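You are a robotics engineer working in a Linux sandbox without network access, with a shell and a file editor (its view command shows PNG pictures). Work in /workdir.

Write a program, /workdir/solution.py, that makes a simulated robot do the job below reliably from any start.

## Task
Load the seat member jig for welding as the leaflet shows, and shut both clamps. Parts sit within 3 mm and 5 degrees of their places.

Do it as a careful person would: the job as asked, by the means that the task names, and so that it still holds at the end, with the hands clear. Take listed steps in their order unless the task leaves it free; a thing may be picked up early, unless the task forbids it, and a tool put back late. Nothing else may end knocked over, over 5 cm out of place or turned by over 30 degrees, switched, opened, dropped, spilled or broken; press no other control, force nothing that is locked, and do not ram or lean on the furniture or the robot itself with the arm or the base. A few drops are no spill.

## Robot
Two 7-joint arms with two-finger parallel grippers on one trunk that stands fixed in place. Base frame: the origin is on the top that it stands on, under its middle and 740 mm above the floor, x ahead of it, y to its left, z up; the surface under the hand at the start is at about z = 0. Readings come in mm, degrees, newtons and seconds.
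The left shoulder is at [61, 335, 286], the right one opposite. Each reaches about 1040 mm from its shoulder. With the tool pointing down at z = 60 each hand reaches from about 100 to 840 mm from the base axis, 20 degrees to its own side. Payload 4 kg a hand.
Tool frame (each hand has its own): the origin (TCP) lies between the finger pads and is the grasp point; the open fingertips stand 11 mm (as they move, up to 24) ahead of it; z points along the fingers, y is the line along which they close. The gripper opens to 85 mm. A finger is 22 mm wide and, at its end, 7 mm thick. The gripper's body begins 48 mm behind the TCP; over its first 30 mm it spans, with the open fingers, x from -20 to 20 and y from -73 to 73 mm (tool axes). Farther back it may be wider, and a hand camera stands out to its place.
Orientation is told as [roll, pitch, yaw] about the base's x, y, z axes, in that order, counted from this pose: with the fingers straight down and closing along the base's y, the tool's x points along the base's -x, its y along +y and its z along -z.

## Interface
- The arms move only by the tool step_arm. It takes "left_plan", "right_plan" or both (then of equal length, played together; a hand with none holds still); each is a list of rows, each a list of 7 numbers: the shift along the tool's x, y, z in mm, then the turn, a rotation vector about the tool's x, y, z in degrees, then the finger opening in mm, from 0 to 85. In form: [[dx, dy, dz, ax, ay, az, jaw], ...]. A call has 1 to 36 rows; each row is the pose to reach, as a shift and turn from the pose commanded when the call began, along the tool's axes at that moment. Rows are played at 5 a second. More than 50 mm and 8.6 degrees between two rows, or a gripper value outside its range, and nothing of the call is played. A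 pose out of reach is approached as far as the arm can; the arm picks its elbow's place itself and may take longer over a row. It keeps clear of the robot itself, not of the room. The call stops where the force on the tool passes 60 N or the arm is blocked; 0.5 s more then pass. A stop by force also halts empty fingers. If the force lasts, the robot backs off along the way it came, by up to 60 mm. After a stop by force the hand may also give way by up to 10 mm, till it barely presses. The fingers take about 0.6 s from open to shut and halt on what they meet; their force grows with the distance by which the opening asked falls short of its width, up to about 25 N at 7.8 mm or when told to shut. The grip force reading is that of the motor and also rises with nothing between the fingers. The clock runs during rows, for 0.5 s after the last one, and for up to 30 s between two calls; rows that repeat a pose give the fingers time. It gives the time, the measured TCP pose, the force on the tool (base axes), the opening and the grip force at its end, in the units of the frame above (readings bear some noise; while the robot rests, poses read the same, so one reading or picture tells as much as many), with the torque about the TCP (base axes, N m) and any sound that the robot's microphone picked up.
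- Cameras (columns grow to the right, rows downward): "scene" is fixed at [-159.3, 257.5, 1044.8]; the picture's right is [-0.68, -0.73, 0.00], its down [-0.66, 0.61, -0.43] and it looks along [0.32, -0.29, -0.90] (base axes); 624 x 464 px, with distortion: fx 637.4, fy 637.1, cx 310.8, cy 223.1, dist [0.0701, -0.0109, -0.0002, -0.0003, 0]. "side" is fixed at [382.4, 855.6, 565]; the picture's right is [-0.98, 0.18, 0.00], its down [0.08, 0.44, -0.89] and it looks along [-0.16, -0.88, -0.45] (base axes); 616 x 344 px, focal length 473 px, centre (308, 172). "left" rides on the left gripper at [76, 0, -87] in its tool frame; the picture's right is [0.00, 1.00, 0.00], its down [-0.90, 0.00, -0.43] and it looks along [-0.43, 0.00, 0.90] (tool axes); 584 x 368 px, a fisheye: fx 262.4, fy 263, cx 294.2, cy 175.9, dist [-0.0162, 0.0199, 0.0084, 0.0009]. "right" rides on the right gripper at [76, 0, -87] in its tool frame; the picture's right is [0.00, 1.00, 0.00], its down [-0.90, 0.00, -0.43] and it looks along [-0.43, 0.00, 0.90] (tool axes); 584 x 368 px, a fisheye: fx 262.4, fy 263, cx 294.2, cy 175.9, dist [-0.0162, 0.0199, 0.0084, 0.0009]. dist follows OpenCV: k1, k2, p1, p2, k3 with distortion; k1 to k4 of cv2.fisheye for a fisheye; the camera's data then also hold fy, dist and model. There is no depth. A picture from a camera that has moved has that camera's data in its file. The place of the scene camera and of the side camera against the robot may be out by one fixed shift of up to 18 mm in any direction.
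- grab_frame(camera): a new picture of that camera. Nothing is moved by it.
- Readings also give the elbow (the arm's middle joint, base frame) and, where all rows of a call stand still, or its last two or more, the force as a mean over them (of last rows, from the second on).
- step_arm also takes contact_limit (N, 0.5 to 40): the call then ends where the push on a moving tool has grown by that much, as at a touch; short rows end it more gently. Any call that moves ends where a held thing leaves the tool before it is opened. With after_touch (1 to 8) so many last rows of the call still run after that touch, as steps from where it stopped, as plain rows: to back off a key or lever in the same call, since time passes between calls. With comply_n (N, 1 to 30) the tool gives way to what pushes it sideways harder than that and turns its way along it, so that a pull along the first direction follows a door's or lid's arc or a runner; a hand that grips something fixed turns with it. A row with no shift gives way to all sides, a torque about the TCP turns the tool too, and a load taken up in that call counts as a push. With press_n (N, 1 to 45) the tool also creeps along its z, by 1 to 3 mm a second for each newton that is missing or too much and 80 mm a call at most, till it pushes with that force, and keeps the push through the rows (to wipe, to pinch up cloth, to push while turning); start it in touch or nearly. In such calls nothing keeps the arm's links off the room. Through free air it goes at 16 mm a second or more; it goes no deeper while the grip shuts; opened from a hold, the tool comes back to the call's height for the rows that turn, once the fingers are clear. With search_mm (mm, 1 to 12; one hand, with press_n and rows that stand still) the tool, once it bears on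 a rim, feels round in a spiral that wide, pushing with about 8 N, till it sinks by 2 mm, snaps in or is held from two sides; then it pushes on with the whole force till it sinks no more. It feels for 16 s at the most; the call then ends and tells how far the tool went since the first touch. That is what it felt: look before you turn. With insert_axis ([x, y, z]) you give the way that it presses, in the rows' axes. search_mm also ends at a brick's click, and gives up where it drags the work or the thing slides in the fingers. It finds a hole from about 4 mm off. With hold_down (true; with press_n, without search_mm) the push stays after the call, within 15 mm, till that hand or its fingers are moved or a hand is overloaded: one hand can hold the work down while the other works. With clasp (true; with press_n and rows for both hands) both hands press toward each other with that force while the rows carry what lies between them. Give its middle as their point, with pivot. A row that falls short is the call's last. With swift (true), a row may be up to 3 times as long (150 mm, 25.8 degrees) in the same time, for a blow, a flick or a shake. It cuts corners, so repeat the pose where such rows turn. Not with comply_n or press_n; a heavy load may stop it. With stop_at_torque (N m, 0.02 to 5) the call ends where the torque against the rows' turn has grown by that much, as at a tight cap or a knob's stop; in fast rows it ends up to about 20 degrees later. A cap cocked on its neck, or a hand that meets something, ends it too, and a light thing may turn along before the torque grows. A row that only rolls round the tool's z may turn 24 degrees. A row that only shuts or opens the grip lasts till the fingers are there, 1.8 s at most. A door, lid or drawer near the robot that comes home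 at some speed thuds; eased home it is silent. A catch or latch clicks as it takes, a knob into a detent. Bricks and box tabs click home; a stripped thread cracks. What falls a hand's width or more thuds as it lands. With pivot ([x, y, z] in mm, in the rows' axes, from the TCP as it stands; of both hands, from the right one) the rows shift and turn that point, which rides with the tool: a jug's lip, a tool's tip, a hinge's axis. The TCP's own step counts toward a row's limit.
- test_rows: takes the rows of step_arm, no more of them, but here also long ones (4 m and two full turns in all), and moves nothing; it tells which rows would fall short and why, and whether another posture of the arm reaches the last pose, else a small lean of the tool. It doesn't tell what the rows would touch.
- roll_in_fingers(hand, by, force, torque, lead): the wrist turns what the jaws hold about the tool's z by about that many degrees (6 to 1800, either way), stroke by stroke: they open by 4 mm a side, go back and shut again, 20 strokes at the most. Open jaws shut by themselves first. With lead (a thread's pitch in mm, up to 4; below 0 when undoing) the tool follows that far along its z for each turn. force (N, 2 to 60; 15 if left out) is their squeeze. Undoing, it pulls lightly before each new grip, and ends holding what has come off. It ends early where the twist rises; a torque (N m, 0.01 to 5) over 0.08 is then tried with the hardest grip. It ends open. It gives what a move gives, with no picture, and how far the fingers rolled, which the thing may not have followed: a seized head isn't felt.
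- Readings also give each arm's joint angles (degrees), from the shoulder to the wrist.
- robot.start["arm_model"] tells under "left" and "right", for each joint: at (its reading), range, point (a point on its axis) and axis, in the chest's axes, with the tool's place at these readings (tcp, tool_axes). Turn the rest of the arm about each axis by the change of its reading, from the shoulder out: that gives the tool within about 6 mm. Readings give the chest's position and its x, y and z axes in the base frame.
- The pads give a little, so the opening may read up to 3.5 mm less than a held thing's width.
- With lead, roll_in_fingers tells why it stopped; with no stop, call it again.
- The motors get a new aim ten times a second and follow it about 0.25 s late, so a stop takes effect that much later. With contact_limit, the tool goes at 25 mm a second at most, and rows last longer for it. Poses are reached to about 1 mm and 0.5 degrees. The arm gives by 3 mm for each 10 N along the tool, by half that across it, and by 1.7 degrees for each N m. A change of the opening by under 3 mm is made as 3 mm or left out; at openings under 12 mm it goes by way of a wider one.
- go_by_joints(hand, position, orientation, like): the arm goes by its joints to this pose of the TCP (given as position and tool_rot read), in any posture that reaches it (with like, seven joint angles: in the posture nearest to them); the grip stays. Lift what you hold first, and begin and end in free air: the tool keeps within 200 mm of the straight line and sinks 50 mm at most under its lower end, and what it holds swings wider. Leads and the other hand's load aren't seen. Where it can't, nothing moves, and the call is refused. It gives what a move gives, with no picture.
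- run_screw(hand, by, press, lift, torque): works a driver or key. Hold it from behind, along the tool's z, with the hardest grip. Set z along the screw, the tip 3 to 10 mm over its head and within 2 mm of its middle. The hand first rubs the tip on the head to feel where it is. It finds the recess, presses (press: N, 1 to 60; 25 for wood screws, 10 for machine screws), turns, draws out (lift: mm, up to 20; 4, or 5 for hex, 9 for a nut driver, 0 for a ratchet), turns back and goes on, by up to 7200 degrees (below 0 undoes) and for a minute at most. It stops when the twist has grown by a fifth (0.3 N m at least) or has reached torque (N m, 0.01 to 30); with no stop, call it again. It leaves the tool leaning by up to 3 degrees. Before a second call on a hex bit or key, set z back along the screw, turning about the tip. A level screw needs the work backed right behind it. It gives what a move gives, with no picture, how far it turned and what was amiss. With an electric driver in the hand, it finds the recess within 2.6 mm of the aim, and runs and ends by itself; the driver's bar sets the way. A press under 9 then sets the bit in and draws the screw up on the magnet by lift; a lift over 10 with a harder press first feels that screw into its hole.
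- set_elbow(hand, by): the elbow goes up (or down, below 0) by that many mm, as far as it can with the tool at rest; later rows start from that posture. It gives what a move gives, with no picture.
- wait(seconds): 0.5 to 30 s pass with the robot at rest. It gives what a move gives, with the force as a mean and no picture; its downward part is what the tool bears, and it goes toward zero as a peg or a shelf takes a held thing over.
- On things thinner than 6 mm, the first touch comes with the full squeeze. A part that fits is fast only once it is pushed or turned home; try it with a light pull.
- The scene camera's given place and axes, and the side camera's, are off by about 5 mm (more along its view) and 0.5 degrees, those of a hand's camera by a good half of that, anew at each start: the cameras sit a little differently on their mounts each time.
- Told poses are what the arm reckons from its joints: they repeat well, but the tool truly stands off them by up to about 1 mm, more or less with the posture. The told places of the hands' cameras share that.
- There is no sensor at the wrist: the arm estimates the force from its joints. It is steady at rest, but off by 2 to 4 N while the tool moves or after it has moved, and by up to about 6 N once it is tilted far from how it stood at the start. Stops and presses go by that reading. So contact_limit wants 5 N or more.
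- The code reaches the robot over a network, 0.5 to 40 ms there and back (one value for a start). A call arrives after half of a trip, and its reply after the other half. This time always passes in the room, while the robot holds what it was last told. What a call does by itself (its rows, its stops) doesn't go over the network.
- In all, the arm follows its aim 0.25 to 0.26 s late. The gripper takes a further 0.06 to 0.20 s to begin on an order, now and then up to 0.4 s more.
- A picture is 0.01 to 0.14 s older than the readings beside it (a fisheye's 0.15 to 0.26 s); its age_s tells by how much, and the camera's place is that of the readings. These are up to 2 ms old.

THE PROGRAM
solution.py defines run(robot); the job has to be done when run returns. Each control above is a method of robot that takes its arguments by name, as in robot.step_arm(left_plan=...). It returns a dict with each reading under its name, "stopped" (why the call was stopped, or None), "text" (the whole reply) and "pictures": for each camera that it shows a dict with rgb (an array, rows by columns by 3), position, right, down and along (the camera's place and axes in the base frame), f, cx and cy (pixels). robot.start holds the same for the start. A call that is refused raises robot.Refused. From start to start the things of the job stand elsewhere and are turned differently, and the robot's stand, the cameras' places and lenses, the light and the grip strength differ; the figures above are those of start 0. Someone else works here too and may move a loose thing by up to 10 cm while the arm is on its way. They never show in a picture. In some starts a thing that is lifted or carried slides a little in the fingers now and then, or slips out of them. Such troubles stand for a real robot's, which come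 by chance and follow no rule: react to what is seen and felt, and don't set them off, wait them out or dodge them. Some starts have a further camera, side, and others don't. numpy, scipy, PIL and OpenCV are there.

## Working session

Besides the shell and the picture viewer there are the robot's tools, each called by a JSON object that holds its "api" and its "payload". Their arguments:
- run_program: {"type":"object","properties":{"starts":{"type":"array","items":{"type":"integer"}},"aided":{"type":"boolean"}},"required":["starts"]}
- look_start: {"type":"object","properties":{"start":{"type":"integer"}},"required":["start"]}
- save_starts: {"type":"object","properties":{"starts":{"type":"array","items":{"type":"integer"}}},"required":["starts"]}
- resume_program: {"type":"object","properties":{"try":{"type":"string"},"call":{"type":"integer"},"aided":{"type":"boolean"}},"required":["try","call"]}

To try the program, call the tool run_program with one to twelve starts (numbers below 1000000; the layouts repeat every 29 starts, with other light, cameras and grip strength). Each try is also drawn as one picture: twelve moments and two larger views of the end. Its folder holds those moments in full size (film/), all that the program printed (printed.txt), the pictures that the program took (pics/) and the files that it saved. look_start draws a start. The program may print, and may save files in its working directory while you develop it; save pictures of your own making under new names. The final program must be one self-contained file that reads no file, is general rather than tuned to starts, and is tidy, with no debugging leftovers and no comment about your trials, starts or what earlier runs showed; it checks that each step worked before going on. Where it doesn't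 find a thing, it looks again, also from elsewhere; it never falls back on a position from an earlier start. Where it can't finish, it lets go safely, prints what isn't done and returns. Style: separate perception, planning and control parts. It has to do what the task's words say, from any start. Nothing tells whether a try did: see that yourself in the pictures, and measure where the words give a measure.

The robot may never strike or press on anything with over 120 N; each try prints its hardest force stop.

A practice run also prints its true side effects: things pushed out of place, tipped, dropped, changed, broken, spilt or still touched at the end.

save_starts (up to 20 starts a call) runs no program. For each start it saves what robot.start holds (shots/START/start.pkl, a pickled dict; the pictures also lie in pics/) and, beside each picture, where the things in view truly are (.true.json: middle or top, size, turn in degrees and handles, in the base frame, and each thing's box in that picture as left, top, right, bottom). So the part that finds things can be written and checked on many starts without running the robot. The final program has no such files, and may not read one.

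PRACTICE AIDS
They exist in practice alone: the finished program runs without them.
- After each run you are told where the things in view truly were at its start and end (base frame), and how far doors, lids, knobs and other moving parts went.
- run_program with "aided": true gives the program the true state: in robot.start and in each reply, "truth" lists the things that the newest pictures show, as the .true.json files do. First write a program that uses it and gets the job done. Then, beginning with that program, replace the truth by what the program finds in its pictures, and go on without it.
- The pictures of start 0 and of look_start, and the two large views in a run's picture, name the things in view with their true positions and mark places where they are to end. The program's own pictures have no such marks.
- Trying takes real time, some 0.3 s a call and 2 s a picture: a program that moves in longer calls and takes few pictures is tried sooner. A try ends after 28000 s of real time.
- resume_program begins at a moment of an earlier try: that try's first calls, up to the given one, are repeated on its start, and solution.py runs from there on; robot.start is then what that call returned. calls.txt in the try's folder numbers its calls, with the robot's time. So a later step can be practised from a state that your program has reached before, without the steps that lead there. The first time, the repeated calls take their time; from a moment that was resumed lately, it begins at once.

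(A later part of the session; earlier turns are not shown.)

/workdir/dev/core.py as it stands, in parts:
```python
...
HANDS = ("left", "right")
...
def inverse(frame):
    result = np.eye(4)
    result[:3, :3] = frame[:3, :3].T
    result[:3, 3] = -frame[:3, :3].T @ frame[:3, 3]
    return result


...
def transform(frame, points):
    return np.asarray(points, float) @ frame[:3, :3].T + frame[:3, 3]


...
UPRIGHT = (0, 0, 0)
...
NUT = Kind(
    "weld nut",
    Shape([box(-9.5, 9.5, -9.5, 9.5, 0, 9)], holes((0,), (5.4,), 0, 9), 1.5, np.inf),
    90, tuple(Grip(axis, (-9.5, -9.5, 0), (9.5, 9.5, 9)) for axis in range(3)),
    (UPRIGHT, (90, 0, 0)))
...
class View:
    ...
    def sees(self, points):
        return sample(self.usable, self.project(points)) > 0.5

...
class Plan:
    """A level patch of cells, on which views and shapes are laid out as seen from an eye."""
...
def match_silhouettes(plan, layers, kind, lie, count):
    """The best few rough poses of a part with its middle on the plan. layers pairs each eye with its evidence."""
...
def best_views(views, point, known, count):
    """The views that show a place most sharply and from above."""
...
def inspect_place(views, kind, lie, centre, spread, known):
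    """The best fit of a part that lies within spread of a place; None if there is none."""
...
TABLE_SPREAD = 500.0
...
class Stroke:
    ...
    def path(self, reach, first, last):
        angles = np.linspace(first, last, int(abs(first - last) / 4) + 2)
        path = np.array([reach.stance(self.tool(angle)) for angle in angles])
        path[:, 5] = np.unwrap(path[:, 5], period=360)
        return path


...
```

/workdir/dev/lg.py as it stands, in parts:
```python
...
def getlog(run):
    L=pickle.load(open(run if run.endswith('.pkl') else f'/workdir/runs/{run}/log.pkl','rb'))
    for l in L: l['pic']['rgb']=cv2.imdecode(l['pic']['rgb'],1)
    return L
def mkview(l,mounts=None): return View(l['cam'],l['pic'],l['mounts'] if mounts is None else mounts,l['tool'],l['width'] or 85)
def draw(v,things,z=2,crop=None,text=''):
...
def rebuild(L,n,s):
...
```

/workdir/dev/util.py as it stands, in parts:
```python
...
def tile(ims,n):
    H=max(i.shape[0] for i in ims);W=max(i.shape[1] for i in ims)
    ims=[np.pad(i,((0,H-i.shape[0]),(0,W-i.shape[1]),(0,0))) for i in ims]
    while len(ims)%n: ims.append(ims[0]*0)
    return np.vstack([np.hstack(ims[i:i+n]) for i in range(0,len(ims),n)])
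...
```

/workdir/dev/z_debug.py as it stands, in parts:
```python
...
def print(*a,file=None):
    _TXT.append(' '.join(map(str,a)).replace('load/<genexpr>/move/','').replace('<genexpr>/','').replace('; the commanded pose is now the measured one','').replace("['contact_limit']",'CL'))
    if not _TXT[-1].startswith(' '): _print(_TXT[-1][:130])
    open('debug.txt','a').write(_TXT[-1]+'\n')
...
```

```bash
cd /workdir; cut -c1-330 runs/035_start145/debug.txt | sed -n '120,200p' | grep -v "unreachable nexpr"; cat dev/b4_scene.py
```

```text
  approach weld nut entry 0 goal tilt 0 12 right axis 1 skew 9 gap 43.738333307072004 [ -0.  54. 174.] [  0.  54. -60.] 8s
  #115 confirm weld nut [-0.3  0.6 -0.  -0.   0.   1.1] 0.81
  t=1430 do/_ld/load/rearrange/move/take/line_to/_pl right CL [271.8 198.8  24.8] [  0.5  54.2 175.3] F [ 4.2 -1.2  2.5] w 43.9 
  #116 gripped weld nut [-14.7   3.4   0.   -0.    0.1 -27. ] true-est [-14.9   3.8   0.7] tilt 1 support 0.61
there is no way for the weld nut
  #117 held weld nut change [ 0. -0.  0.  0.  0.  0.] support 0.36 true-est [-14.2   3.3   0.7] tilt 1
  #118 held weld nut change [ 0. -0.  0.  0.  0.  0.] support 0.29 true-est [  4.9 -14.3   0.5] tilt 1
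  t=1455 do/_ld/load/recover/set_down/_dl/deliver/lower/line_to/_pl right CL [139.  117.5  30.6] [  0.  54. -63.] F [-0.5 -2.1  1.8] w 19.1 
  t=1456 do/_ld/load/recover/set_down/_dl/deliver/lower/line_to/_pl right CL [139.1 116.9  25.4] [  0.5  54.4 -62.5] F [ 0.6 -0.4  3.9] w 19.1 
go_by_joints was refused: it found no way there; nothing moved
go_by_joints was refused: it found no way there; nothing moved
go_by_joints was refused: it found no way there; nothing moved
  untangled right [  91.4   30.1   75.    71.9  150.6  -98.2 -153.1] -> [50.9 18.6  1.6 70.4 -0.5 90.8  0.7]
  #[119, 120] finds [('weld ', 0, [-186.0, -155.0, 4.0], 0.75)] true {((1.0, 0.0, 43.0), 0), ((-186.0, -155.0, 5.0), 0)}
  #[121, 122, 123] confirm_find ('weld ', 0, [-186.0, -155.0, 5.0], 0.76)
  approach weld nut entry 19 goal tilt 0 4 right axis 1 skew 0 gap 41.0 [  -0.    0. -158.] [ -0.  -0. 180.] 1s
  #124 confirm weld nut [-0.1 -1.  -0.  -0.   0.  -1. ] 0.74
  t=1542 do/_ld/take/line_to/_pl right CL [130.3 134.5  26.2] [  -0.2    0.1 -158.4] F [ 0.1 -1.4  1.6] w 41.2 
  #125 gripped weld nut [-0.3  0.   0.   0.   0.  -0. ] true-est [0.1 0.6 0.4] tilt 0 support 0.68
  t=1553 do/_ld/_dl/line_to/_pl right CL [292.1 -30.9  89.2] [ -0.3   0.4 171. ] F [ 0.3 -1.7  2.6] w 18.8 
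INJECTED drop of weld nut at [-20.   7. 119.]
  #126 seated weld nut 0.42 [  0.1   0.   -0.    0.   -0.  -40.4] true-est [ 12.1 -16.5  -0.2] tilt 0
  #127 seated weld nut 0.41 [-0.  -0.1 -0.   0.  -0.  40. ] true-est [ 12.1 -16.5  -0.2] tilt 0
  #128 seated weld nut 0.47 [ 0.1 -0.2 -0.   0.  -0.  32. ] true-est [ 12.1 -16.5  -0.2] tilt 0
  #[129, 130] finds [] true {((1.0, 0.0, 43.0), 0), ((-20.0, 12.0, 43.0), 0)}
  #[129, 130, 131, 132, 133] finds [('weld ', 0, [-19.0, 12.0, 43.0], 0.69), ('weld ', 90, [-16.0, 6.0, 46.0], 0.51), ('weld ', 0, [-19.0, 16.0, 50.0], 0.5)] true {((1.0, 0.0, 43.0), 0), ((-20.0, 12.0, 43.0), 0)}
  #[134, 135, 136] confirm_find ('weld ', 0, [-19.0, 12.0, 43.0], 0.72)
  approach weld nut entry 19 goal tilt 0 4 NONE 6s
  approach weld nut entry 0 goal tilt 0 12 NONE 20s
  approach weld nut entry 0 goal tilt 0 12 NONE 20s
  approach weld nut entry 0 goal tilt 0 12 NONE 14s
  approach weld nut entry 0 goal tilt 0 12 NONE 16s
  approach weld nut entry 0 goal tilt 0 12 NONE 12s
  #137 confirm weld nut [-0.6  0.3  0.   0.  -0.  -1.5] 0.59
  nudge way [(-18.7, 13.2, 71.7, -9), (-18.9, 17.3, 71.7, 0), (-62.6, 17.3, 71.7, 0), (-61.6, 0.8, 71.7, -44)]
  t=1771 do/_ld/load/drag/_sh/nudge/act2/drag/line_to/_pl right CL [297.8 -31.5  76.2] [  0.    0.  -99.2] F [ 0.1 -1.9  1.3] w 0.0 
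  t=1773 do/_ld/load/drag/_sh/nudge/act2/drag/line_to/_pl right CL [297.3 -31.9  71.4] [  0.    0.  -99.1] F [-0.1 -1.3  2.4] w 0.0 stopped in row 8 (right hand): the force on the tool changed by as much as was asked; the commanded pose now l
  t=1781 do/_ld/load/drag/_sh/nudge/act2/drag/_pl right ['press_n'] [289.4  12.2  61.9] [   0.     0.1 -132.3] F [ 3.9 -3.1  7.7] w 0.0 
  SHORT do/_ld/load/drag/_sh/nudge/act2/drag right [286.1  11.1  71.4] [  -0.     0.  -131.9] [10.1  0.4] [ 71.1  35.4  21.5 112.6 -21.2  35.8  11.9] ["right joints allow a turn about the tool's z of: [230.0, -240.0]"]
  ended [-62.7   4.5  61.9] -42
drag ('weld ', 0, [-19.0, 12.0, 43.0], 0.72) -9 True 7s
  #139 seated weld nut 0.44 [ 0.2  0.2 -0.  -0.  -0.   8. ] true-est [14.1 -2.5 -0.2] tilt 0
  #140 seated weld nut 0.49 [ -0.   -0.    0.   -0.   -0.  -21.2] true-est [14.1 -2.5 -0.2] tilt 0
  #141 seated weld nut 0.47 [  0.2   0.1   0.1   0.    0.  -11.6] true-est [14.1 -2.5 -0.2] tilt 0
  #[142, 143] finds [('weld ', 90, [7.0, 116.0, 10.0], 0.54), ('weld ', 90, [100.0, 115.0, 10.0], 0.57)] true {((1.0, 0.0, 43.0), 0), ((-34.0, 14.0, 43.0), 0)}
  #[144, 145, 146] confirm_find REJECTED
  #[147, 148, 149] confirm_find REJECTED
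  #[142, 143, 150, 151, 152] finds [('weld ', 0, [-33.0, 14.0, 43.0], 0.73), ('weld ', 74, [-33.0, 20.0, 55.0], 0.53), ('weld ', 83, [-36.0, 22.0, 49.0], 0.48)] true {((1.0, 0.0, 43.0), 0), ((-34.0, 14.0, 43.0), 0)}
  #[153, 154, 155] confirm_find ('weld ', 0, [-33.0, 15.0, 43.0], 0.76)
  approach weld nut entry 19 goal tilt 0 4 right axis 0 skew 0 gap 31.0 [-0.  6. -4.] [ 0.  6. -0.] 4s
  #156 confirm weld nut [ 0.5 -0.  -0.  -0.  -0.   1.9] 0.75
  t=1978 do/_ld/take/line_to/_pl right CL [298.7 -17.4  68. ] [ 0.1  5.9 -2.9] F [ 0.9 -2.1  2.2] w 30.7 
  #157 gripped weld nut [ 0.  -0.2  0.   0.  -0.  -0. ] true-est [-0.6  0.2  0.3] tilt 0 support 0.8
  #158 held weld nut change [ 0.   0.   0.1 -0.  -0.2 -0. ] support 0.82 true-est [ 0.1 -0.1  0.6] tilt 0
  t=1988 do/_ld/_dl/deliver/lower/line_to/_pl right CL [283.9 -14.5  93.2] [0.  5.9 0. ] F [ 0.9 -3.7  0.9] w 18.8 
  t=1991 do/_ld/_dl/deliver/lower/line_to/_pl right CL [284.  -14.2  68.2] [0.1 5.9 0. ] F [ 0.8 -4.1  5.2] w 18.8 
  #159 held weld nut change [ 0.   0.1  0.3  0.  -0.1 -0. ] support 0.71 true-est [ 0.1 -0.3  0.7] tilt 0
  #160 seated weld nut 0.79 [-0.  -0.3 -0.   0.  -0.  -0.1] true-est [ 0.1  0.5 -0.2] tilt 0
practice ends here
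 Traceback (most recent call last):
  File "solution.py", line 2625, in run
    job.do()
    ~~~~~~^^
  File "solution.py", line 2590, in do
    insist(f"loading {seat.name}", 16, self.load, seat)
    ~~~~~~^^^^^^^^^^^^^^^^^^^^^^^^^^^^^^^^^^^^^^^^^^^^^
  File "solution.py", line 2615, in insist
    if step(*arguments):
       ~~~~^^^^^^^^^^^^
  File "solution.py", line 2782, in _ld
    if seat.kind is ANGLE: raise Impasse('practice ends here')
                           ^^^^^^^^^^^^^^^^^^^^^^^^^^^^^^^^^^^
<run_path>.Impasse: practice ends here

Not done: loading the angle bracket, loading the bridge bracket, shutting the red clamp, shutting the yellow clamp
cpu 787 longest 26


TABLE_SPREAD = 500.0


class Scene:
    """What is known of the work place: the jig, its clamps, the parts and the room."""

    def __init__(self):
        self.room = Room()
        self.jig = None
        self.clamps = dict.fromkeys(CLAMP_SIDES, CLAMP_OPEN)
        self.loose, self.seated = [], {}
        self.jig_views = []

    def mount(self, clamp):
        return self.jig @ clamp_mount(CLAMP_SIDES[clamp])

    def lever(self, clamp):
        return self.mount(clamp) @ pose(rpy=(0, self.clamps[clamp], 0))

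    def on_jig(self, without=None):
        """The levers and the seated parts, as pairs of shape and pose."""
        return ([(LEVER, self.lever(clamp)) for clamp in self.clamps if clamp != without]
                + [(part.kind.shape, part.frame) for seat, part in self.seated.items() if without not in (seat, part)])

    def known(self, without=None):
        """All things that are known by their shapes, apart from one sighting, seat or clamp."""
        things = [(TRUNK, np.eye(4))]
        if self.jig is not None:
            things += [(JIG, self.jig)] + self.on_jig(without)
        return things + [(part.kind.shape, part.frame) for part in self.loose if part is not without]

    def space(self, without=None):
        return Space(self.room, self.known(without))

    def find_jig(self, view):
        """Measure the jig in a hand's view from above; tells whether it was found."""
        self.jig = spot_jig([view])
        if self.jig is None:
            return False
        self.jig_views = []
        self.refine_jig([view], (8, 6, 4, 3, 2, 2))
        if edge_support([view], JIG, self.jig, self.on_jig()) < 0.55:
            self.jig = None
            view.mounts.clear()
            return False
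        for shape, frame in [(JIG, self.jig), (Shape(TRUNK_FOOT), np.eye(4))] + self.on_jig():
            self.room.hand_over(shape, frame, 15)
        return True

    def refine_jig(self, views, reaches=(5, 4, 3, 2, 2)):
        """Fit the jig, and the cameras' mounts with it, to these views and to the earlier ones."""
        self.jig_views += views
        cameras = tuple({view.camera: None for view in self.jig_views})
        self.jig = fit_shape(self.jig_views, JIG, self.jig, reaches, hiders=self.on_jig(), calibrate=cameras)

    def add_loose(self, parts):
        for part in parts:
            self.loose.append(part)
            self.room.hand_over(part.kind.shape, part.frame, 15)

    def next_parts(self, kind):
        """The loose parts of a kind; if some have fallen on the jig, only these, as they are in the way."""
        parts = [part for part in self.loose if part.kind is kind]
        return [part for part in parts if part.middle[2] > REST_TOP] or parts

    def neighbours(self, parts):
        """The other loose parts that lie close enough to these to be in a hand's way."""
        def gap(first, second):
            return first.kind.shape.distance(transform(inverse(first.frame), second.middle[None]), 200.0)

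        return [other for other in self.loose if other not in parts and any(gap(other, part) < 60 for part in parts)]

    def open_seats(self, kind):
        return [seat for seat in SEATS if seat.kind is kind and seat not in self.seated]

    def lacking(self, kind):
        """How many parts of a kind are neither seated nor seen lying about."""
        return len(self.open_seats(kind)) - sum(part.kind is kind for part in self.loose)

    def is_new(self, find):
        """Whether a find is none of the parts that are known already."""
        return all(np.linalg.norm(find.middle - part.middle) > 7 for part in (*self.loose, *self.seated.values()))

    def note_seat(self, seat, views):
        """Tells whether at least half of these views show a part in this seat, and keeps its pose in mind."""
        goal, known = self.jig @ seat.place, self.known(seat)
        fits = sorted((fit_seated([view], seat.kind, goal, known) for view in views), key=lambda fit: fit[0])
        support, frame = fits[len(fits) // 2] if fits else (0.0, goal)
        is_seated = support > 0.57 and separation(goal, frame)[0] < 3 and (seat.kind is NUT or is_on_pins(frame, goal))
        if is_seated:
            frame = fit_seated(views, seat.kind, goal, known)[1] if len(views) > 1 else frame
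            self.seated[seat] = Sighting(seat.kind, frame, support)
        return is_seated

    @property
    def turned_nuts(self):
        """The seats in which a nut doesn't stand square."""
        return [seat for seat, part in self.seated.items()
                if seat.kind is NUT and separation(part.frame, self.jig @ seat.place)[1] > 3.5]

    @property
    def table_middle(self):
        return transform(self.jig, (-40, -80, 0))

    def find_laid_out(self, views):
        """Find the parts that lie upright round the jig."""
        for kind in KINDS:
            self.add_loose(find_parts(views, kind, [UPRIGHT], self.table_middle, TABLE_SPREAD, self.known(),
                                      self.lacking(kind)))

    def on_table(self, views, kind, centre, spread):
        """Forget the parts that are gone, and tell where others of this kind seem to lie on the table."""
        self.loose = [part for part in self.loose if not is_gone(views, part)]
        return find_parts(views, kind, kind.lies, centre, spread, self.known(), self.lacking(kind) + 1)

    def confirm_find(self, find, earlier, closer):
        """Keep a part in mind if views that had no share in finding it bear it out."""
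        if closer:
            kind, known = find.kind, self.known()
            fits = find_fallen(earlier + closer, kind, find.middle, 12, known)
            fits.append(fit_fallen(earlier + closer, kind, find.frame, known))
            best = max(fits, key=lambda fit: fit.score)
            if best.score > 0.45 and self.is_new(best) and edge_support(closer, kind.shape, best.frame, known) > SURE:
                self.add_loose([best])
```

```bash
cd /workdir; cat dev/b2_parts.py; cat dev/lg.py
```

```text
class Plan:
    """A level patch of cells, on which views and shapes are laid out as seen from an eye."""

    def __init__(self, centre, half, step, z):
        self.step, self.z, self.size = step, z, 2 * int(half / step) + 1
        self.corner = np.asarray(centre[:2]) - step * (self.size // 2)
        self.cells = level_grid(self.corner, (self.size, self.size), step, z)

    def locate(self, points, eye):
        """Column and row of the cells that the eye sees in line with these points."""
        sight = points - eye
        on_plan = eye[:2] + sight[..., :2] * (self.z - eye[2]) / np.minimum(sight[..., 2:], -10)
        return (on_plan - self.corner) / self.step

    def shadow(self, shape, frame, eye):
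        """1 on the cells that the eye sees in line with the shape."""
        mask = np.zeros((self.size, self.size), np.uint8)
        spots = np.int32(8 * self.locate(transform(frame, shape.corners), eye))
        for corners in np.split(spots, shape.starts):
            cv2.fillConvexPoly(mask, cv2.convexHull(corners), 1, shift=3)
        return mask

    def evidence(self, view, known):
        """1 where the view shows a thing, -1 where it shows bare table; and where it can tell."""
        pixels = view.project(self.cells)
        told = sample(view.usable, pixels)
        for shape, frame in known:
            told *= 1 - cv2.dilate(self.shadow(shape, frame, view.eye), np.ones((3, 3)))
        return (1 - 2 * sample(view.bare, pixels)) * told, told


def match_silhouettes(plan, layers, kind, lie, count):
    """The best few rough poses of a part with its middle on the plan. layers pairs each eye with its evidence."""
    centre = plan.cells[plan.size // 2, plan.size // 2]
    posed = lambda point, yaw: kind.resting(lie, *point[:2], yaw, plan.z - kind.height(lie))
    radius = kind.shape.radius
    stamp = Plan(centre, 1.15 * radius + 4 * plan.step, plan.step, plan.z)
    yaws = np.linspace(0, kind.period if lie == UPRIGHT else 360, int(kind.period * radius / plan.step / 90) + 4,
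                       endpoint=False)
    scores = np.zeros((len(yaws), plan.size, plan.size), np.float32)
    for score, frame in zip(scores, (posed(centre, yaw) for yaw in yaws)):
        for eye, evidence in layers:
            body = stamp.shadow(kind.shape, frame, eye)
            inner, outer = body - cv2.erode(body, np.ones((5, 5))), cv2.dilate(body, np.ones((5, 5))) - body
            kernel = 0.2 * body / body.sum() + 0.3 * inner / inner.sum() - 0.5 * outer / max(outer.sum(), 1)
            score += cv2.filter2D(evidence, -1, kernel.astype(np.float32), borderType=cv2.BORDER_CONSTANT)
    width = max(3, int(radius / plan.step / 2))
    peaks = np.argwhere((scores == ndimage.maximum_filter(scores, (len(yaws) // 8 + 2, width, width), mode="wrap"))
                        & (scores > 0.25 * len(layers)))
    peaks = peaks[np.argsort(-scores[tuple(peaks.T)])[:count]]
    return [(scores[k, row, column] / len(layers), posed(plan.cells[row, column], yaws[k])) for k, row, column in peaks]


def best_views(views, point, known, count):
    """The views that show a place most sharply and from above."""
    def merit(view):
        clear = is_unhidden(view.eye, point[None], known)[0]
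        around = point + np.array([direction(angle) for angle in range(0, 360, 45)]) * 25
        return clear * view.sees(around).mean() ** 2 * unit(view.eye - point)[2] ** 2 / view.pixel_size(point)
    merits = np.array([merit(view) for view in views])
    return [views[k] for k in np.argsort(-merits)[:count] if merits[k] > 0.3 * merits.max()]


def has_its_colour(views, kind, frame):
    """Whether the thing at this pose is golden or grey, as its kind should be."""
    points = transform(frame, 0.7 * (kind.shape.points - kind.shape.middle) + kind.shape.middle)
    colours = np.vstack([sample(view.rgb, view.project(points))[view.sees(points)] for view in views])
    if not len(colours):
        return False
    red, green, blue = np.log(colours + 20).T
    golden = np.mean((red - blue > 0.35) & (green - blue > 0.25))
    coloured = np.mean(abs(red - blue) > 0.45)
    return golden > 0.3 if kind.golden else coloured < 0.4


SURE = 0.5


@dataclass(eq=False)
class Sighting:
    """A part that was seen, and how well it fitted the pictures."""
    kind: Kind
    frame: np.ndarray
    score: float

    @property
    def middle(self):
        return transform(self.frame, self.kind.shape.middle)


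def inspect_place(views, kind, lie, centre, spread, known):
    """The best fit of a part that lies within spread of a place; None if there is none."""
    height = kind.height(lie)
    views = best_views(views, np.r_[centre[:2], height], known, 4)
    if not views:
        return None
    plan = Plan(centre, spread + 1.2 * kind.shape.radius, 0.7 + kind.shape.radius / 45, height)
    layers = [(view.eye, plan.evidence(view, known)[0]) for view in views]
    sightings = []
    for match, rough in match_silhouettes(plan, layers, kind, lie, 1 + 3 * kind.period // 360):
        frame = fit_shape(views, kind.shape, rough, (5, 3, 2, 2), hiders=known)
        if has_its_colour(views, kind, frame):
            support = edge_support(views, kind.shape, frame, known)
            sightings.append(Sighting(kind, frame, 0.35 * match + 0.65 * support))
    return max(sightings, key=lambda sighting: sighting.score, default=None)


def find_parts(views, kind, lies, centre, spread, known, wanted=1):
    """Up to so many parts of a kind that the views show on the table within spread of a place."""
    plan = Plan(centre, spread + kind.shape.radius, 2 + kind.shape.radius / 40, 5.0)
    total, weight = np.zeros((2, plan.size, plan.size), np.float32)
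    for view in views:
        evidence, told = plan.evidence(view, known)
        sight = view.eye - plan.cells
        trust = np.float32((sight[..., 2] / np.linalg.norm(sight, axis=2)) ** 4 * view.lens["f"] / sight[..., 2])
        total += trust * evidence
        weight += trust * told
    overhead = [(np.r_[centre[:2], 1e5], total / (weight + 0.02))]
    places, sightings = [], []
    roughs = [found for lie in lies for found in match_silhouettes(plan, overhead, kind, lie, 60)]
    for _, rough in sorted(roughs, key=lambda found: -found[0]):
        place = transform(rough, kind.shape.middle)
        taken = places + [sighting.middle for sighting in sightings]
        if np.linalg.norm((place - centre)[:2]) > spread or any(np.linalg.norm(place - other) < 20 for other in taken):
            continue
        places.append(place)
        fits = filter(None, (inspect_place(views, kind, lie, place, 20, known) for lie in lies))
        best = max(fits, key=lambda sighting: sighting.score, default=None)
        if best and best.score > SURE and all(np.linalg.norm(best.middle - other.middle) > 15 for other in sightings):
            sightings.append(best)
        if len(sightings) == wanted or len(places) == wanted + 5:
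            break
    return sightings


def share_shown(view, kind, frame, known):
    """The share of a part's outline in this view that other things don't hide."""
    seen, in_picture = (len(find_edges(view, kind.shape, frame, 2, hiders).points) for hiders in (known, ()))
    return seen / max(in_picture, 1)


def share_covered(kind, frame, known):
    """The share of a part's edges that lie under other things."""
    points = transform(frame, kind.shape.points[::3]) + UP
    return 1 - is_unhidden(frame[:3, 3] + 1e4 * UP, points, known).mean()


# How far a part may shift and turn from where it is expected.
AS_SEEN = np.array([1.0, 1.0, 0.3, 1e-3, 1e-3, 3.0])
GRIPPED = np.array([1.0, 0.4, 0.3, 1e-3, 1e-3, 0.7])
IN_FINGERS = np.array([0.5, 0.4, 4.0, 0.7, 2.0, 0.7])
ON_PINS = np.array([0.5, 0.5, 0.3, 0.5, 0.5, 5.0])
ON_PIVOT = np.array([0.3, 0.3, 0.3, 1e-3, 10.0, 1e-3])


def confirm_part(view, part, known):
    """The part's pose from close by; None if the view shows that it is no longer where it was seen."""
    if share_shown(view, part.kind, part.frame, known) < 0.6:
        return part.frame
    frame = fit_shape([view], part.kind.shape, part.frame, (8, 5, 3, 2), AS_SEEN, hiders=known)
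    distance, angle = separation(part.frame, frame)
    in_place = distance < 6 and angle < 10 and edge_support([view], part.kind.shape, frame, known) > 0.35
    return frame if in_place else None


def fit_in_fingers(view, kind, frame, guesses, doubt, known):
    """The best fit of a part between the fingers from guesses of how it has moved; and its support.

    A fit loses for each way in which it has moved, and where it has sunk through a known thing.
    """
    closing = view.tool[:3, 1]
    axes = pose(transform(view.tool, (0, 0, 17)), (np.degrees(np.arcsin(closing[2])), 0, heading(closing) - 90))
    fits, covered = [], share_covered(kind, frame, known)
    for guess in guesses:
        moved = axes @ twist(guess) @ inverse(axes) @ frame
        fitted = fit_shape([view], kind.shape, moved, (6, 4, 3, 2), doubt, axes, known)
        sunk = max(0.0, share_covered(kind, fitted, known) - covered - 0.05)
        fits.append((edge_support([view], kind.shape, fitted, known) - 0.07 * np.count_nonzero(guess) - sunk, fitted))
    return max(fits, key=lambda fit: fit[0])[::-1]


def fit_gripped(view, kind, frame, known, is_square):
    """The pose of a part that the fingers have just shut on; None if it isn't near where it is expected."""
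    if share_shown(view, kind, frame, known) < 0.6:
        return frame
    turns = (0,) if is_square else (-45, -36, -27, -18, -9, 9, 18, 27, 36, 45)
    guesses = [(push, 0, 0, 0, 0, turn) for push in range(-25, 26, 5) for turn in turns]
    frame, support = fit_in_fingers(view, kind, frame, guesses, GRIPPED, known)
    return frame if support > 0.35 else None


def fit_held(view, kind, held, known):
    """A held part's pose in the tool's frame, where it may have slid down or tipped; a heavy one may tip far."""
    def best_of(pushes, tips):
        guesses = [(push, 0, -drop, 0, tip, 0) for push, drop, tip in itertools.product(pushes, (0, 4, 8, -4), tips)]
        return fit_in_fingers(view, kind, view.tool @ held, guesses, IN_FINGERS, known)

    frame, support = best_of((0,), range(-16, 17, 8))
    if support < 0.62 and kind is not NUT:
        frame, support = best_of((0, -3, 3, -6, 6), range(-42, 43, 7))
    return inverse(view.tool) @ frame if support > 0.38 else held


def is_on_pins(frame, goal):
    """Whether a part is so far down on its pins that it settles at its goal when it is let go."""
    step = twist_of(inverse(goal) @ frame)
    return np.linalg.norm(step[:2]) < 3 and abs(step[2]) < 7 and np.linalg.norm(step[3:]) < 4.5


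def fit_seated(views, kind, goal, known):
    """How well the views bear out a part on the pins of this goal, and its pose; a nut may have turned there."""
    turns = range(-40, 41, 10) if kind is NUT else (0,)
    fits = [fit_shape(views, kind.shape, goal @ pose(rpy=(0, 0, turn)), (4, 3, 2, 2), ON_PINS, hiders=known)
            for turn in turns]
    return max(((edge_support(views, kind.shape, frame, known), frame) for frame in fits), key=lambda fit: fit[0])


def lever_angle(views, mount, known):
    """How far a clamp's lever stands open."""
    fits = []
    for angle in range(0, 100, 8):
        frame = fit_shape(views, LEVER, mount @ pose(rpy=(0, angle, 0)), (6, 4, 2), ON_PIVOT, mount, known)
        fits.append((edge_support(views, LEVER, frame, known), twist_of(inverse(mount) @ frame)[4]))
    return max(fits)[1]


def is_gone(views, part):
    """Whether the views show bare table where a part lay."""
    points = transform(part.frame, 0.8 * (part.kind.shape.points - part.kind.shape.middle) + part.kind.shape.middle)
    bare = np.concatenate([sample(view.bare, view.project(points))[view.sees(points)] for view in views])
    return len(bare) > len(points) / 2 and bare.mean() > 0.7
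import sys,time;sys.path.insert(0,'/workdir/dev')
from util import *
import subprocess
subprocess.run('cd /workdir/dev; cat a_models.py b1_views.py b2_parts.py b2b_fallen.py b3_room.py b4_scene.py c1_routes.py c2_grasps.py $(ls c3_*.py 2>/dev/null) d_control.py e_job.py > core.py',shell=True)
exec(open('/workdir/dev/core.py').read())
np.set_printoptions(precision=2,suppress=True,linewidth=200)
KIND={k.name:k for k in KINDS}
def getlog(run):
    L=pickle.load(open(run if run.endswith('.pkl') else f'/workdir/runs/{run}/log.pkl','rb'))
    for l in L: l['pic']['rgb']=cv2.imdecode(l['pic']['rgb'],1)
    return L
def mkview(l,mounts=None): return View(l['cam'],l['pic'],l['mounts'] if mounts is None else mounts,l['tool'],l['width'] or 85)
def draw(v,things,z=2,crop=None,text=''):
    im=cv2.resize(gam(v.rgb.astype(np.uint8)[:,:,::-1],.75),None,fx=z,fy=z,interpolation=cv2.INTER_CUBIC)
    for (shape,f),c in zip(things,[(0,0,255),(255,0,255),(0,255,255),(255,255,0)]*3):
        P=transform(f,shape.points[shape.outline(transform(inverse(f),v.eye))])
        for p in v.project(P): cv2.circle(im,tuple(((p+.5)*z*8-4).astype(int)),7,c,-1,cv2.LINE_AA,3)
    if crop is not None:
        c,hw,hh=crop;u=((v.project(c)+.5)*z).astype(int);pad=2000
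        im=np.pad(im,((hh,hh),(hw,hw),(0,0)))[np.clip(u[1],0,im.shape[0]):,np.clip(u[0],0,im.shape[1]):][:2*hh,:2*hw].copy()
    cv2.putText(im,text,(5,15),0,.5,(0,255,255));return im
def things_of(l):
    T=l['truth'] or [];return T['things'] if isinstance(T,dict) else T
if __name__=='__main__':
    L=getlog(sys.argv[1]);ims=[];z=float(sys.argv[2])
    for n in map(int,sys.argv[3:]):
        l=L[n];v=mkview(l);th=[]
        if 'seen' in l: th.append((KIND[l['kind']].shape,l['seen']))
        if 'held1' in l: th.append((KIND[l['kind']].shape,l['tool']@l['held1']))
        ims.append(draw(v,th,z,text=f"#{n} {l['tag']}"))
    cv2.imwrite('/workdir/pics/a.png',tile(ims,max(1,int(1800/584/z))))
def rebuild(L,n,s):
    l=L[n];sc=Scene();sc.jig=l['jig'];sc.clamps=l['clamps']
    rooms=[x['room'] for x in L[:n+1] if x.get('room') is not None]
    if rooms: sc.room.heights=rooms[-1].astype(float)
    else:
        for x in L[:n]:
            if 'survey' in x['tag'] or 'find_jig' in x['tag']: sc.room.carve(mkview(x,l['mounts']))
        for shape, frame in [(JIG, sc.jig), (Shape(TRUNK_FOOT), np.eye(4))] + sc.on_jig(): sc.room.hand_over(shape, frame, 15)
        for x in L[:n+1]:
            for k,f in x['loose'] or []: sc.room.hand_over(KIND[k].shape,f,15)
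    sc.loose=[Sighting(KIND[k],f,1) for k,f in l['loose']];sc.seated={st:Sighting(st.kind,l['seated'][st.name],1) for st in SEATS if st.name in l['seated']}
    st=start(s%29);return sc,{h:Reach(st,h) for h in HANDS}
```

```bash
cd /workdir; cat > dev/t73.py <<'E'
import sys;sys.path.insert(0,'/workdir/dev')
from lg import *
L=getlog('035_start145');l=L[14];J=l['jig']
ims=[]
for n in range(3,20):
    l=L[n]
    if l['cam'] not in HANDS: continue
    v=mkview(l,L[14]['mounts']);p=transform(J,(-250,8,5))
    if v.sees(p[None])[0]:
        ims.append(draw(v,[],4,(p,140,110),f'#{n} {l["tag"][-14:]}'))
cv2.imwrite('/workdir/pics/a.png',tile(ims,5))
E
python dev/t73.py
```

```text
(no output)
```

View /workdir/pics/a.png

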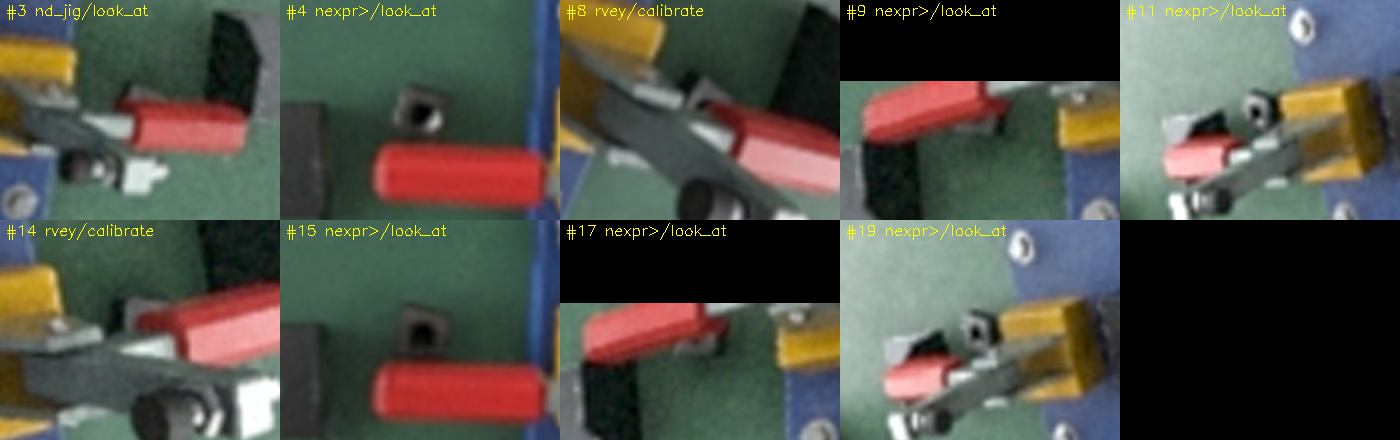

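```bash
cd /workdir; cat > dev/t74.py <<'E'
import sys;sys.path.insert(0,'/workdir/dev')
from lg import *
L=getlog('035_start145');J=L[15]['jig']
for ns,ref in (([1,2,*range(3,15)],15),(range(15,20),20),(range(37,42),42)):
    sc,_=rebuild(L,ref,145);sc.loose=[p for p in sc.loose if p.kind is not NUT or ref>15]
    views=[mkview(L[n],L[ref]['mounts']) for n in ns]
    for v,n in zip(views,ns): v.n=n
    known=sc.known();p=transform(J,(-250,8,5))
    bv=best_views(views,p,known,4);print('best',[v.n for v in bv])
    r=inspect_place(views,NUT,UPRIGHT,p,20,known);print(r and (transform(inverse(J),r.middle),r.score))
    kind=NUT;centre=sc.table_middle;spread=TABLE_SPREAD
    plan = Plan(centre, spread + kind.shape.radius, 2 + kind.shape.radius / 40, 5.0)
    total, weight = np.zeros((2, plan.size, plan.size), np.float32)
    for view in views:
        evidence, told = plan.evidence(view, known)
        sight = view.eye - plan.cells
        trust = np.float32((sight[..., 2] / np.linalg.norm(sight, axis=2)) ** 4 * view.lens["f"] / sight[..., 2])
        total += trust * evidence
        weight += trust * told
    overhead = [(np.r_[centre[:2], 1e5], total / (weight + 0.02))]
    for s,f in match_silhouettes(plan, overhead, kind, UPRIGHT, 14): print(round(s,2),transform(inverse(J),f[:3,3]).round())
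    cv2.imwrite(f'/workdir/pics/o{ref}.png',np.uint8(127+127*overhead[0][1]))
ims=[cv2.resize(cv2.imread(f'/workdir/pics/o{r}.png'),None,fx=1.4,fy=1.4) for r in (15,20,42)]
cv2.imwrite('/workdir/pics/a.png',np.hstack(ims))
E
python dev/t74.py; cat dev/b1_views.py | sed -n 1,140p
```

```text
best [4, 2, 1, 8]
None
0.71 [-299. -153.    0.]
0.7 [-299. -153.    0.]
0.62 [-299. -153.    0.]
0.43 [-250.    7.    0.]
0.43 [-250.    7.    0.]
0.42 [-247.    7.    0.]
0.42 [-247.    5.    0.]
0.35 [-438.   89.    0.]
0.35 [-436.   92.    0.]
0.34 [-257.  125.    0.]
0.33 [148. 120.   1.]
0.31 [148. 120.   1.]
0.3 [-259.  122.    0.]
0.3 [-544.   89.    0.]
best [15, 19]
(array([-248.5 ,    5.19,    4.5 ]), np.float32(0.476413))
0.42 [-257.  125.    0.]
0.42 [-250.    5.    0.]
0.41 [-240.   -0.    0.]
0.39 [-438.   92.    0.]
0.39 [-240.   -0.    0.]
0.38 [-250.    5.    0.]
0.37 [146. 118.   1.]
0.37 [-240.   -2.    0.]
0.37 [-245.   -0.    0.]
0.33 [466. 217.   1.]
0.33 [468. 217.   1.]
0.32 [-544.   89.    0.]
0.32 [466.  97.   1.]
0.32 [466. 179.   1.]
best [37, 41]
(array([-248.51,    4.73,    4.5 ]), np.float32(0.46475178))
0.43 [-257.  125.    0.]
0.41 [-438.   92.    0.]
0.4 [-250.    5.    0.]
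0.39 [-247.   -0.    0.]
0.39 [-240.   -0.    0.]
0.38 [-247.    5.    0.]
0.37 [146. 120.   1.]
0.36 [-240.   -0.    0.]
0.36 [-240.   -0.    0.]
0.34 [-438.   92.    0.]
0.32 [468. 215.   1.]
0.32 [-544.  -40.    0.]
0.32 [-544.   89.    0.]
0.31 [468. 217.   1.]


# =============================================================================
# Perception: pictures, fitting shapes to their edges, finding things
# =============================================================================

class View:
    """One picture, with its camera's geometry. mounts holds each camera's correction."""

    def __init__(self, camera, picture, mounts, tool=None, opening=JAW_OPEN):
        self.camera, self.mounts, self.tool = camera, mounts, tool
        self.gripper = None if tool is None else gripper_shape(round(opening))
        self.rgb = np.asarray(picture["rgb"], np.float32)
        self.lens = {key: picture.get(key) for key in ("f", "fy", "cx", "cy", "dist", "model")}
        self.told = np.eye(4)
        axes = np.column_stack([picture["right"], picture["down"], picture["along"]])
        self.told[:3, :3] = Rotation.from_matrix(axes).as_matrix()
        self.told[:3, 3] = picture["position"]
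        self.tones = np.sqrt(self.rgb * 255 + 800)
        self.usable = self._usable_pixels()
        self.bare = self._bare_table()

    @property
    def frame(self):
        return self.told @ twist(self.mounts.get(self.camera, np.zeros(6)))

    @property
    def eye(self):
        return self.frame[:3, 3]

    def project(self, points):
        """Pixel coordinates of points in the base frame; far outside for what is out of sight."""
        x, y, z = np.moveaxis(transform(inverse(self.frame), points), -1, 0)
        lens, k = self.lens, self.lens["dist"]
        if lens["model"] == "fisheye":
            radius = np.hypot(x, y) + 1e-9
            angle = np.minimum(np.arctan2(radius, z), 1.5)
            scale = angle * np.polyval([k[3], k[2], k[1], k[0], 1], angle ** 2) / radius
            a, b = x * scale, y * scale
        else:
            depth = np.maximum(z, np.hypot(x, y) / 1.5 + 1e-9)
            a, b = x / depth, y / depth
            if k is not None:
                r2 = a * a + b * b
                scale = np.polyval([k[4], k[1], k[0], 1], r2)
                a, b = (a * scale + 2 * k[2] * a * b + k[3] * (r2 + 2 * a * a),
                        b * scale + k[2] * (r2 + 2 * b * b) + 2 * k[3] * a * b)
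        return np.stack([lens["f"] * a + lens["cx"], (lens["fy"] or lens["f"]) * b + lens["cy"]], -1)

    def pixel_size(self, point):
        """How many mm one pixel spans at this point."""
        return np.linalg.norm(point - self.eye) / self.lens["f"]

    def sees(self, points):
        return sample(self.usable, self.project(points)) > 0.5

    def _usable_pixels(self):
        """1 inside the lens's circle and beside the hand's own fingers."""
        usable = np.zeros(self.rgb.shape[:2], np.uint8)
        usable[2:-2, 2:-2] = 1
        if self.lens["model"] == "fisheye":
            rows, columns = np.indices(usable.shape)
            usable[np.hypot(columns - self.lens["cx"], rows - self.lens["cy"]) > 1.06 * self.lens["f"]] = 0
        if self.gripper is not None:
            margin = 2 if self.camera in self.mounts else 20
            for solid in self.gripper.solids:
                if solid.high[2] > -50:
                    pixels = self.project(transform(self.tool, solid.edge_points(10)))
                    hull = cv2.convexHull(np.round(pixels).astype(np.int32))
                    cv2.fillConvexPoly(usable, hull, 0)
                    cv2.polylines(usable, [hull], True, 0, 2 * margin)
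        return usable.astype(np.float32)

    def _bare_table(self):
        """From 0 on things to 1 on the bare green table top; metal that mirrors it is darker."""
        logs = np.log(cv2.GaussianBlur(self.rgb, (0, 0), 0.6) + 20)
        red, green, blue = np.moveaxis(logs, -1, 0)
        greenness = np.minimum(green - red, green - blue + 0.15)
        like_table = (greenness > 0.15) & (green - blue < 0.33) & (green - blue > 0.05) & (self.usable > 0)
        if like_table.sum() < 500:
            return np.zeros_like(self.usable)
        by_colour = (greenness - np.median(greenness[like_table]) + 0.16) / 0.14
        by_brightness = (green - np.median(green[like_table]) + 0.5) / 0.2
        return np.clip(np.minimum(by_colour, by_brightness) + 0.5, 0, 1).astype(np.float32)


def sample(image, pixels, smooth=cv2.INTER_LINEAR):
    """The image's values at these pixel coordinates; 0 outside of it."""
    flat = np.reshape(pixels, (-1, 2)).astype(np.float32)
    padded = np.pad(flat, ((0, 512 - len(flat) % 512), (0, 0))).reshape(-1, 512, 2)
    values = cv2.remap(image, padded, None, smooth)
    return values.reshape(-1, *image.shape[2:])[:len(flat)].reshape(*np.shape(pixels)[:-1], *image.shape[2:])


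def level_grid(corner, size, step, z=0.0):
    """Points of a level grid; its first index runs along y and its second along x."""
    x, y = np.meshgrid(corner[0] + step * np.arange(size[0]), corner[1] + step * np.arange(size[1]))
    return np.stack([x, y, np.full_like(x, z, float)], -1)


@dataclass
class Edges:
    """A shape's outline in one view, and the picture's edges that were found beside it."""
    view: View
    points: np.ndarray
    normals: np.ndarray
    found: np.ndarray
    weights: np.ndarray
    is_rim: np.ndarray

    def misses(self, frame):
        return np.sum((self.found - self.view.project(transform(frame, self.points))) * self.normals, 1)

    def hits(self, frame):
        """From 0 to 1, how well each point lies on its edge; blur may make a dark hole look smaller."""
        misses = self.misses(frame)
        if self.is_rim.any():
            misses -= self.is_rim * np.clip(np.median(misses[self.is_rim]), -1.2, 0)
        slack = np.hypot(1.0, np.where(self.is_rim, 0.8, 0.45) / self.view.pixel_size(frame[:3, 3]))
        return self.weights * np.exp(-(misses / slack) ** 2)


def is_unhidden(eye, points, hiders):
    """For each point, whether none of these pairs of shape and pose stands between it and the eye."""
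    before, unhidden = points + 2 * unit(eye - points), np.ones(len(points), bool)
    for shape, frame in hiders:
        unhidden &= shape.ray_entry(transform(inverse(frame), eye), transform(inverse(frame), before)) > 1
    return unhidden


def find_edges(view, shape, frame, reach, hiders=()):
    """Look for the picture's edges up to reach pixels beside the shape's outline."""
    eye = view.eye
    chosen = shape.outline(transform(inverse(frame), eye))
    points = transform(frame, shape.points[chosen])
    visible = view.sees(points) & is_unhidden(eye, points, hiders)
    chosen, points = chosen[visible], points[visible]
    pixels = view.project(points)
    along = unit(view.project(points + 0.5 * shape.tangents[chosen] @ frame[:3, :3].T) - pixels)
    normals = np.c_[-along[:, 1], along[:, 0]]
```

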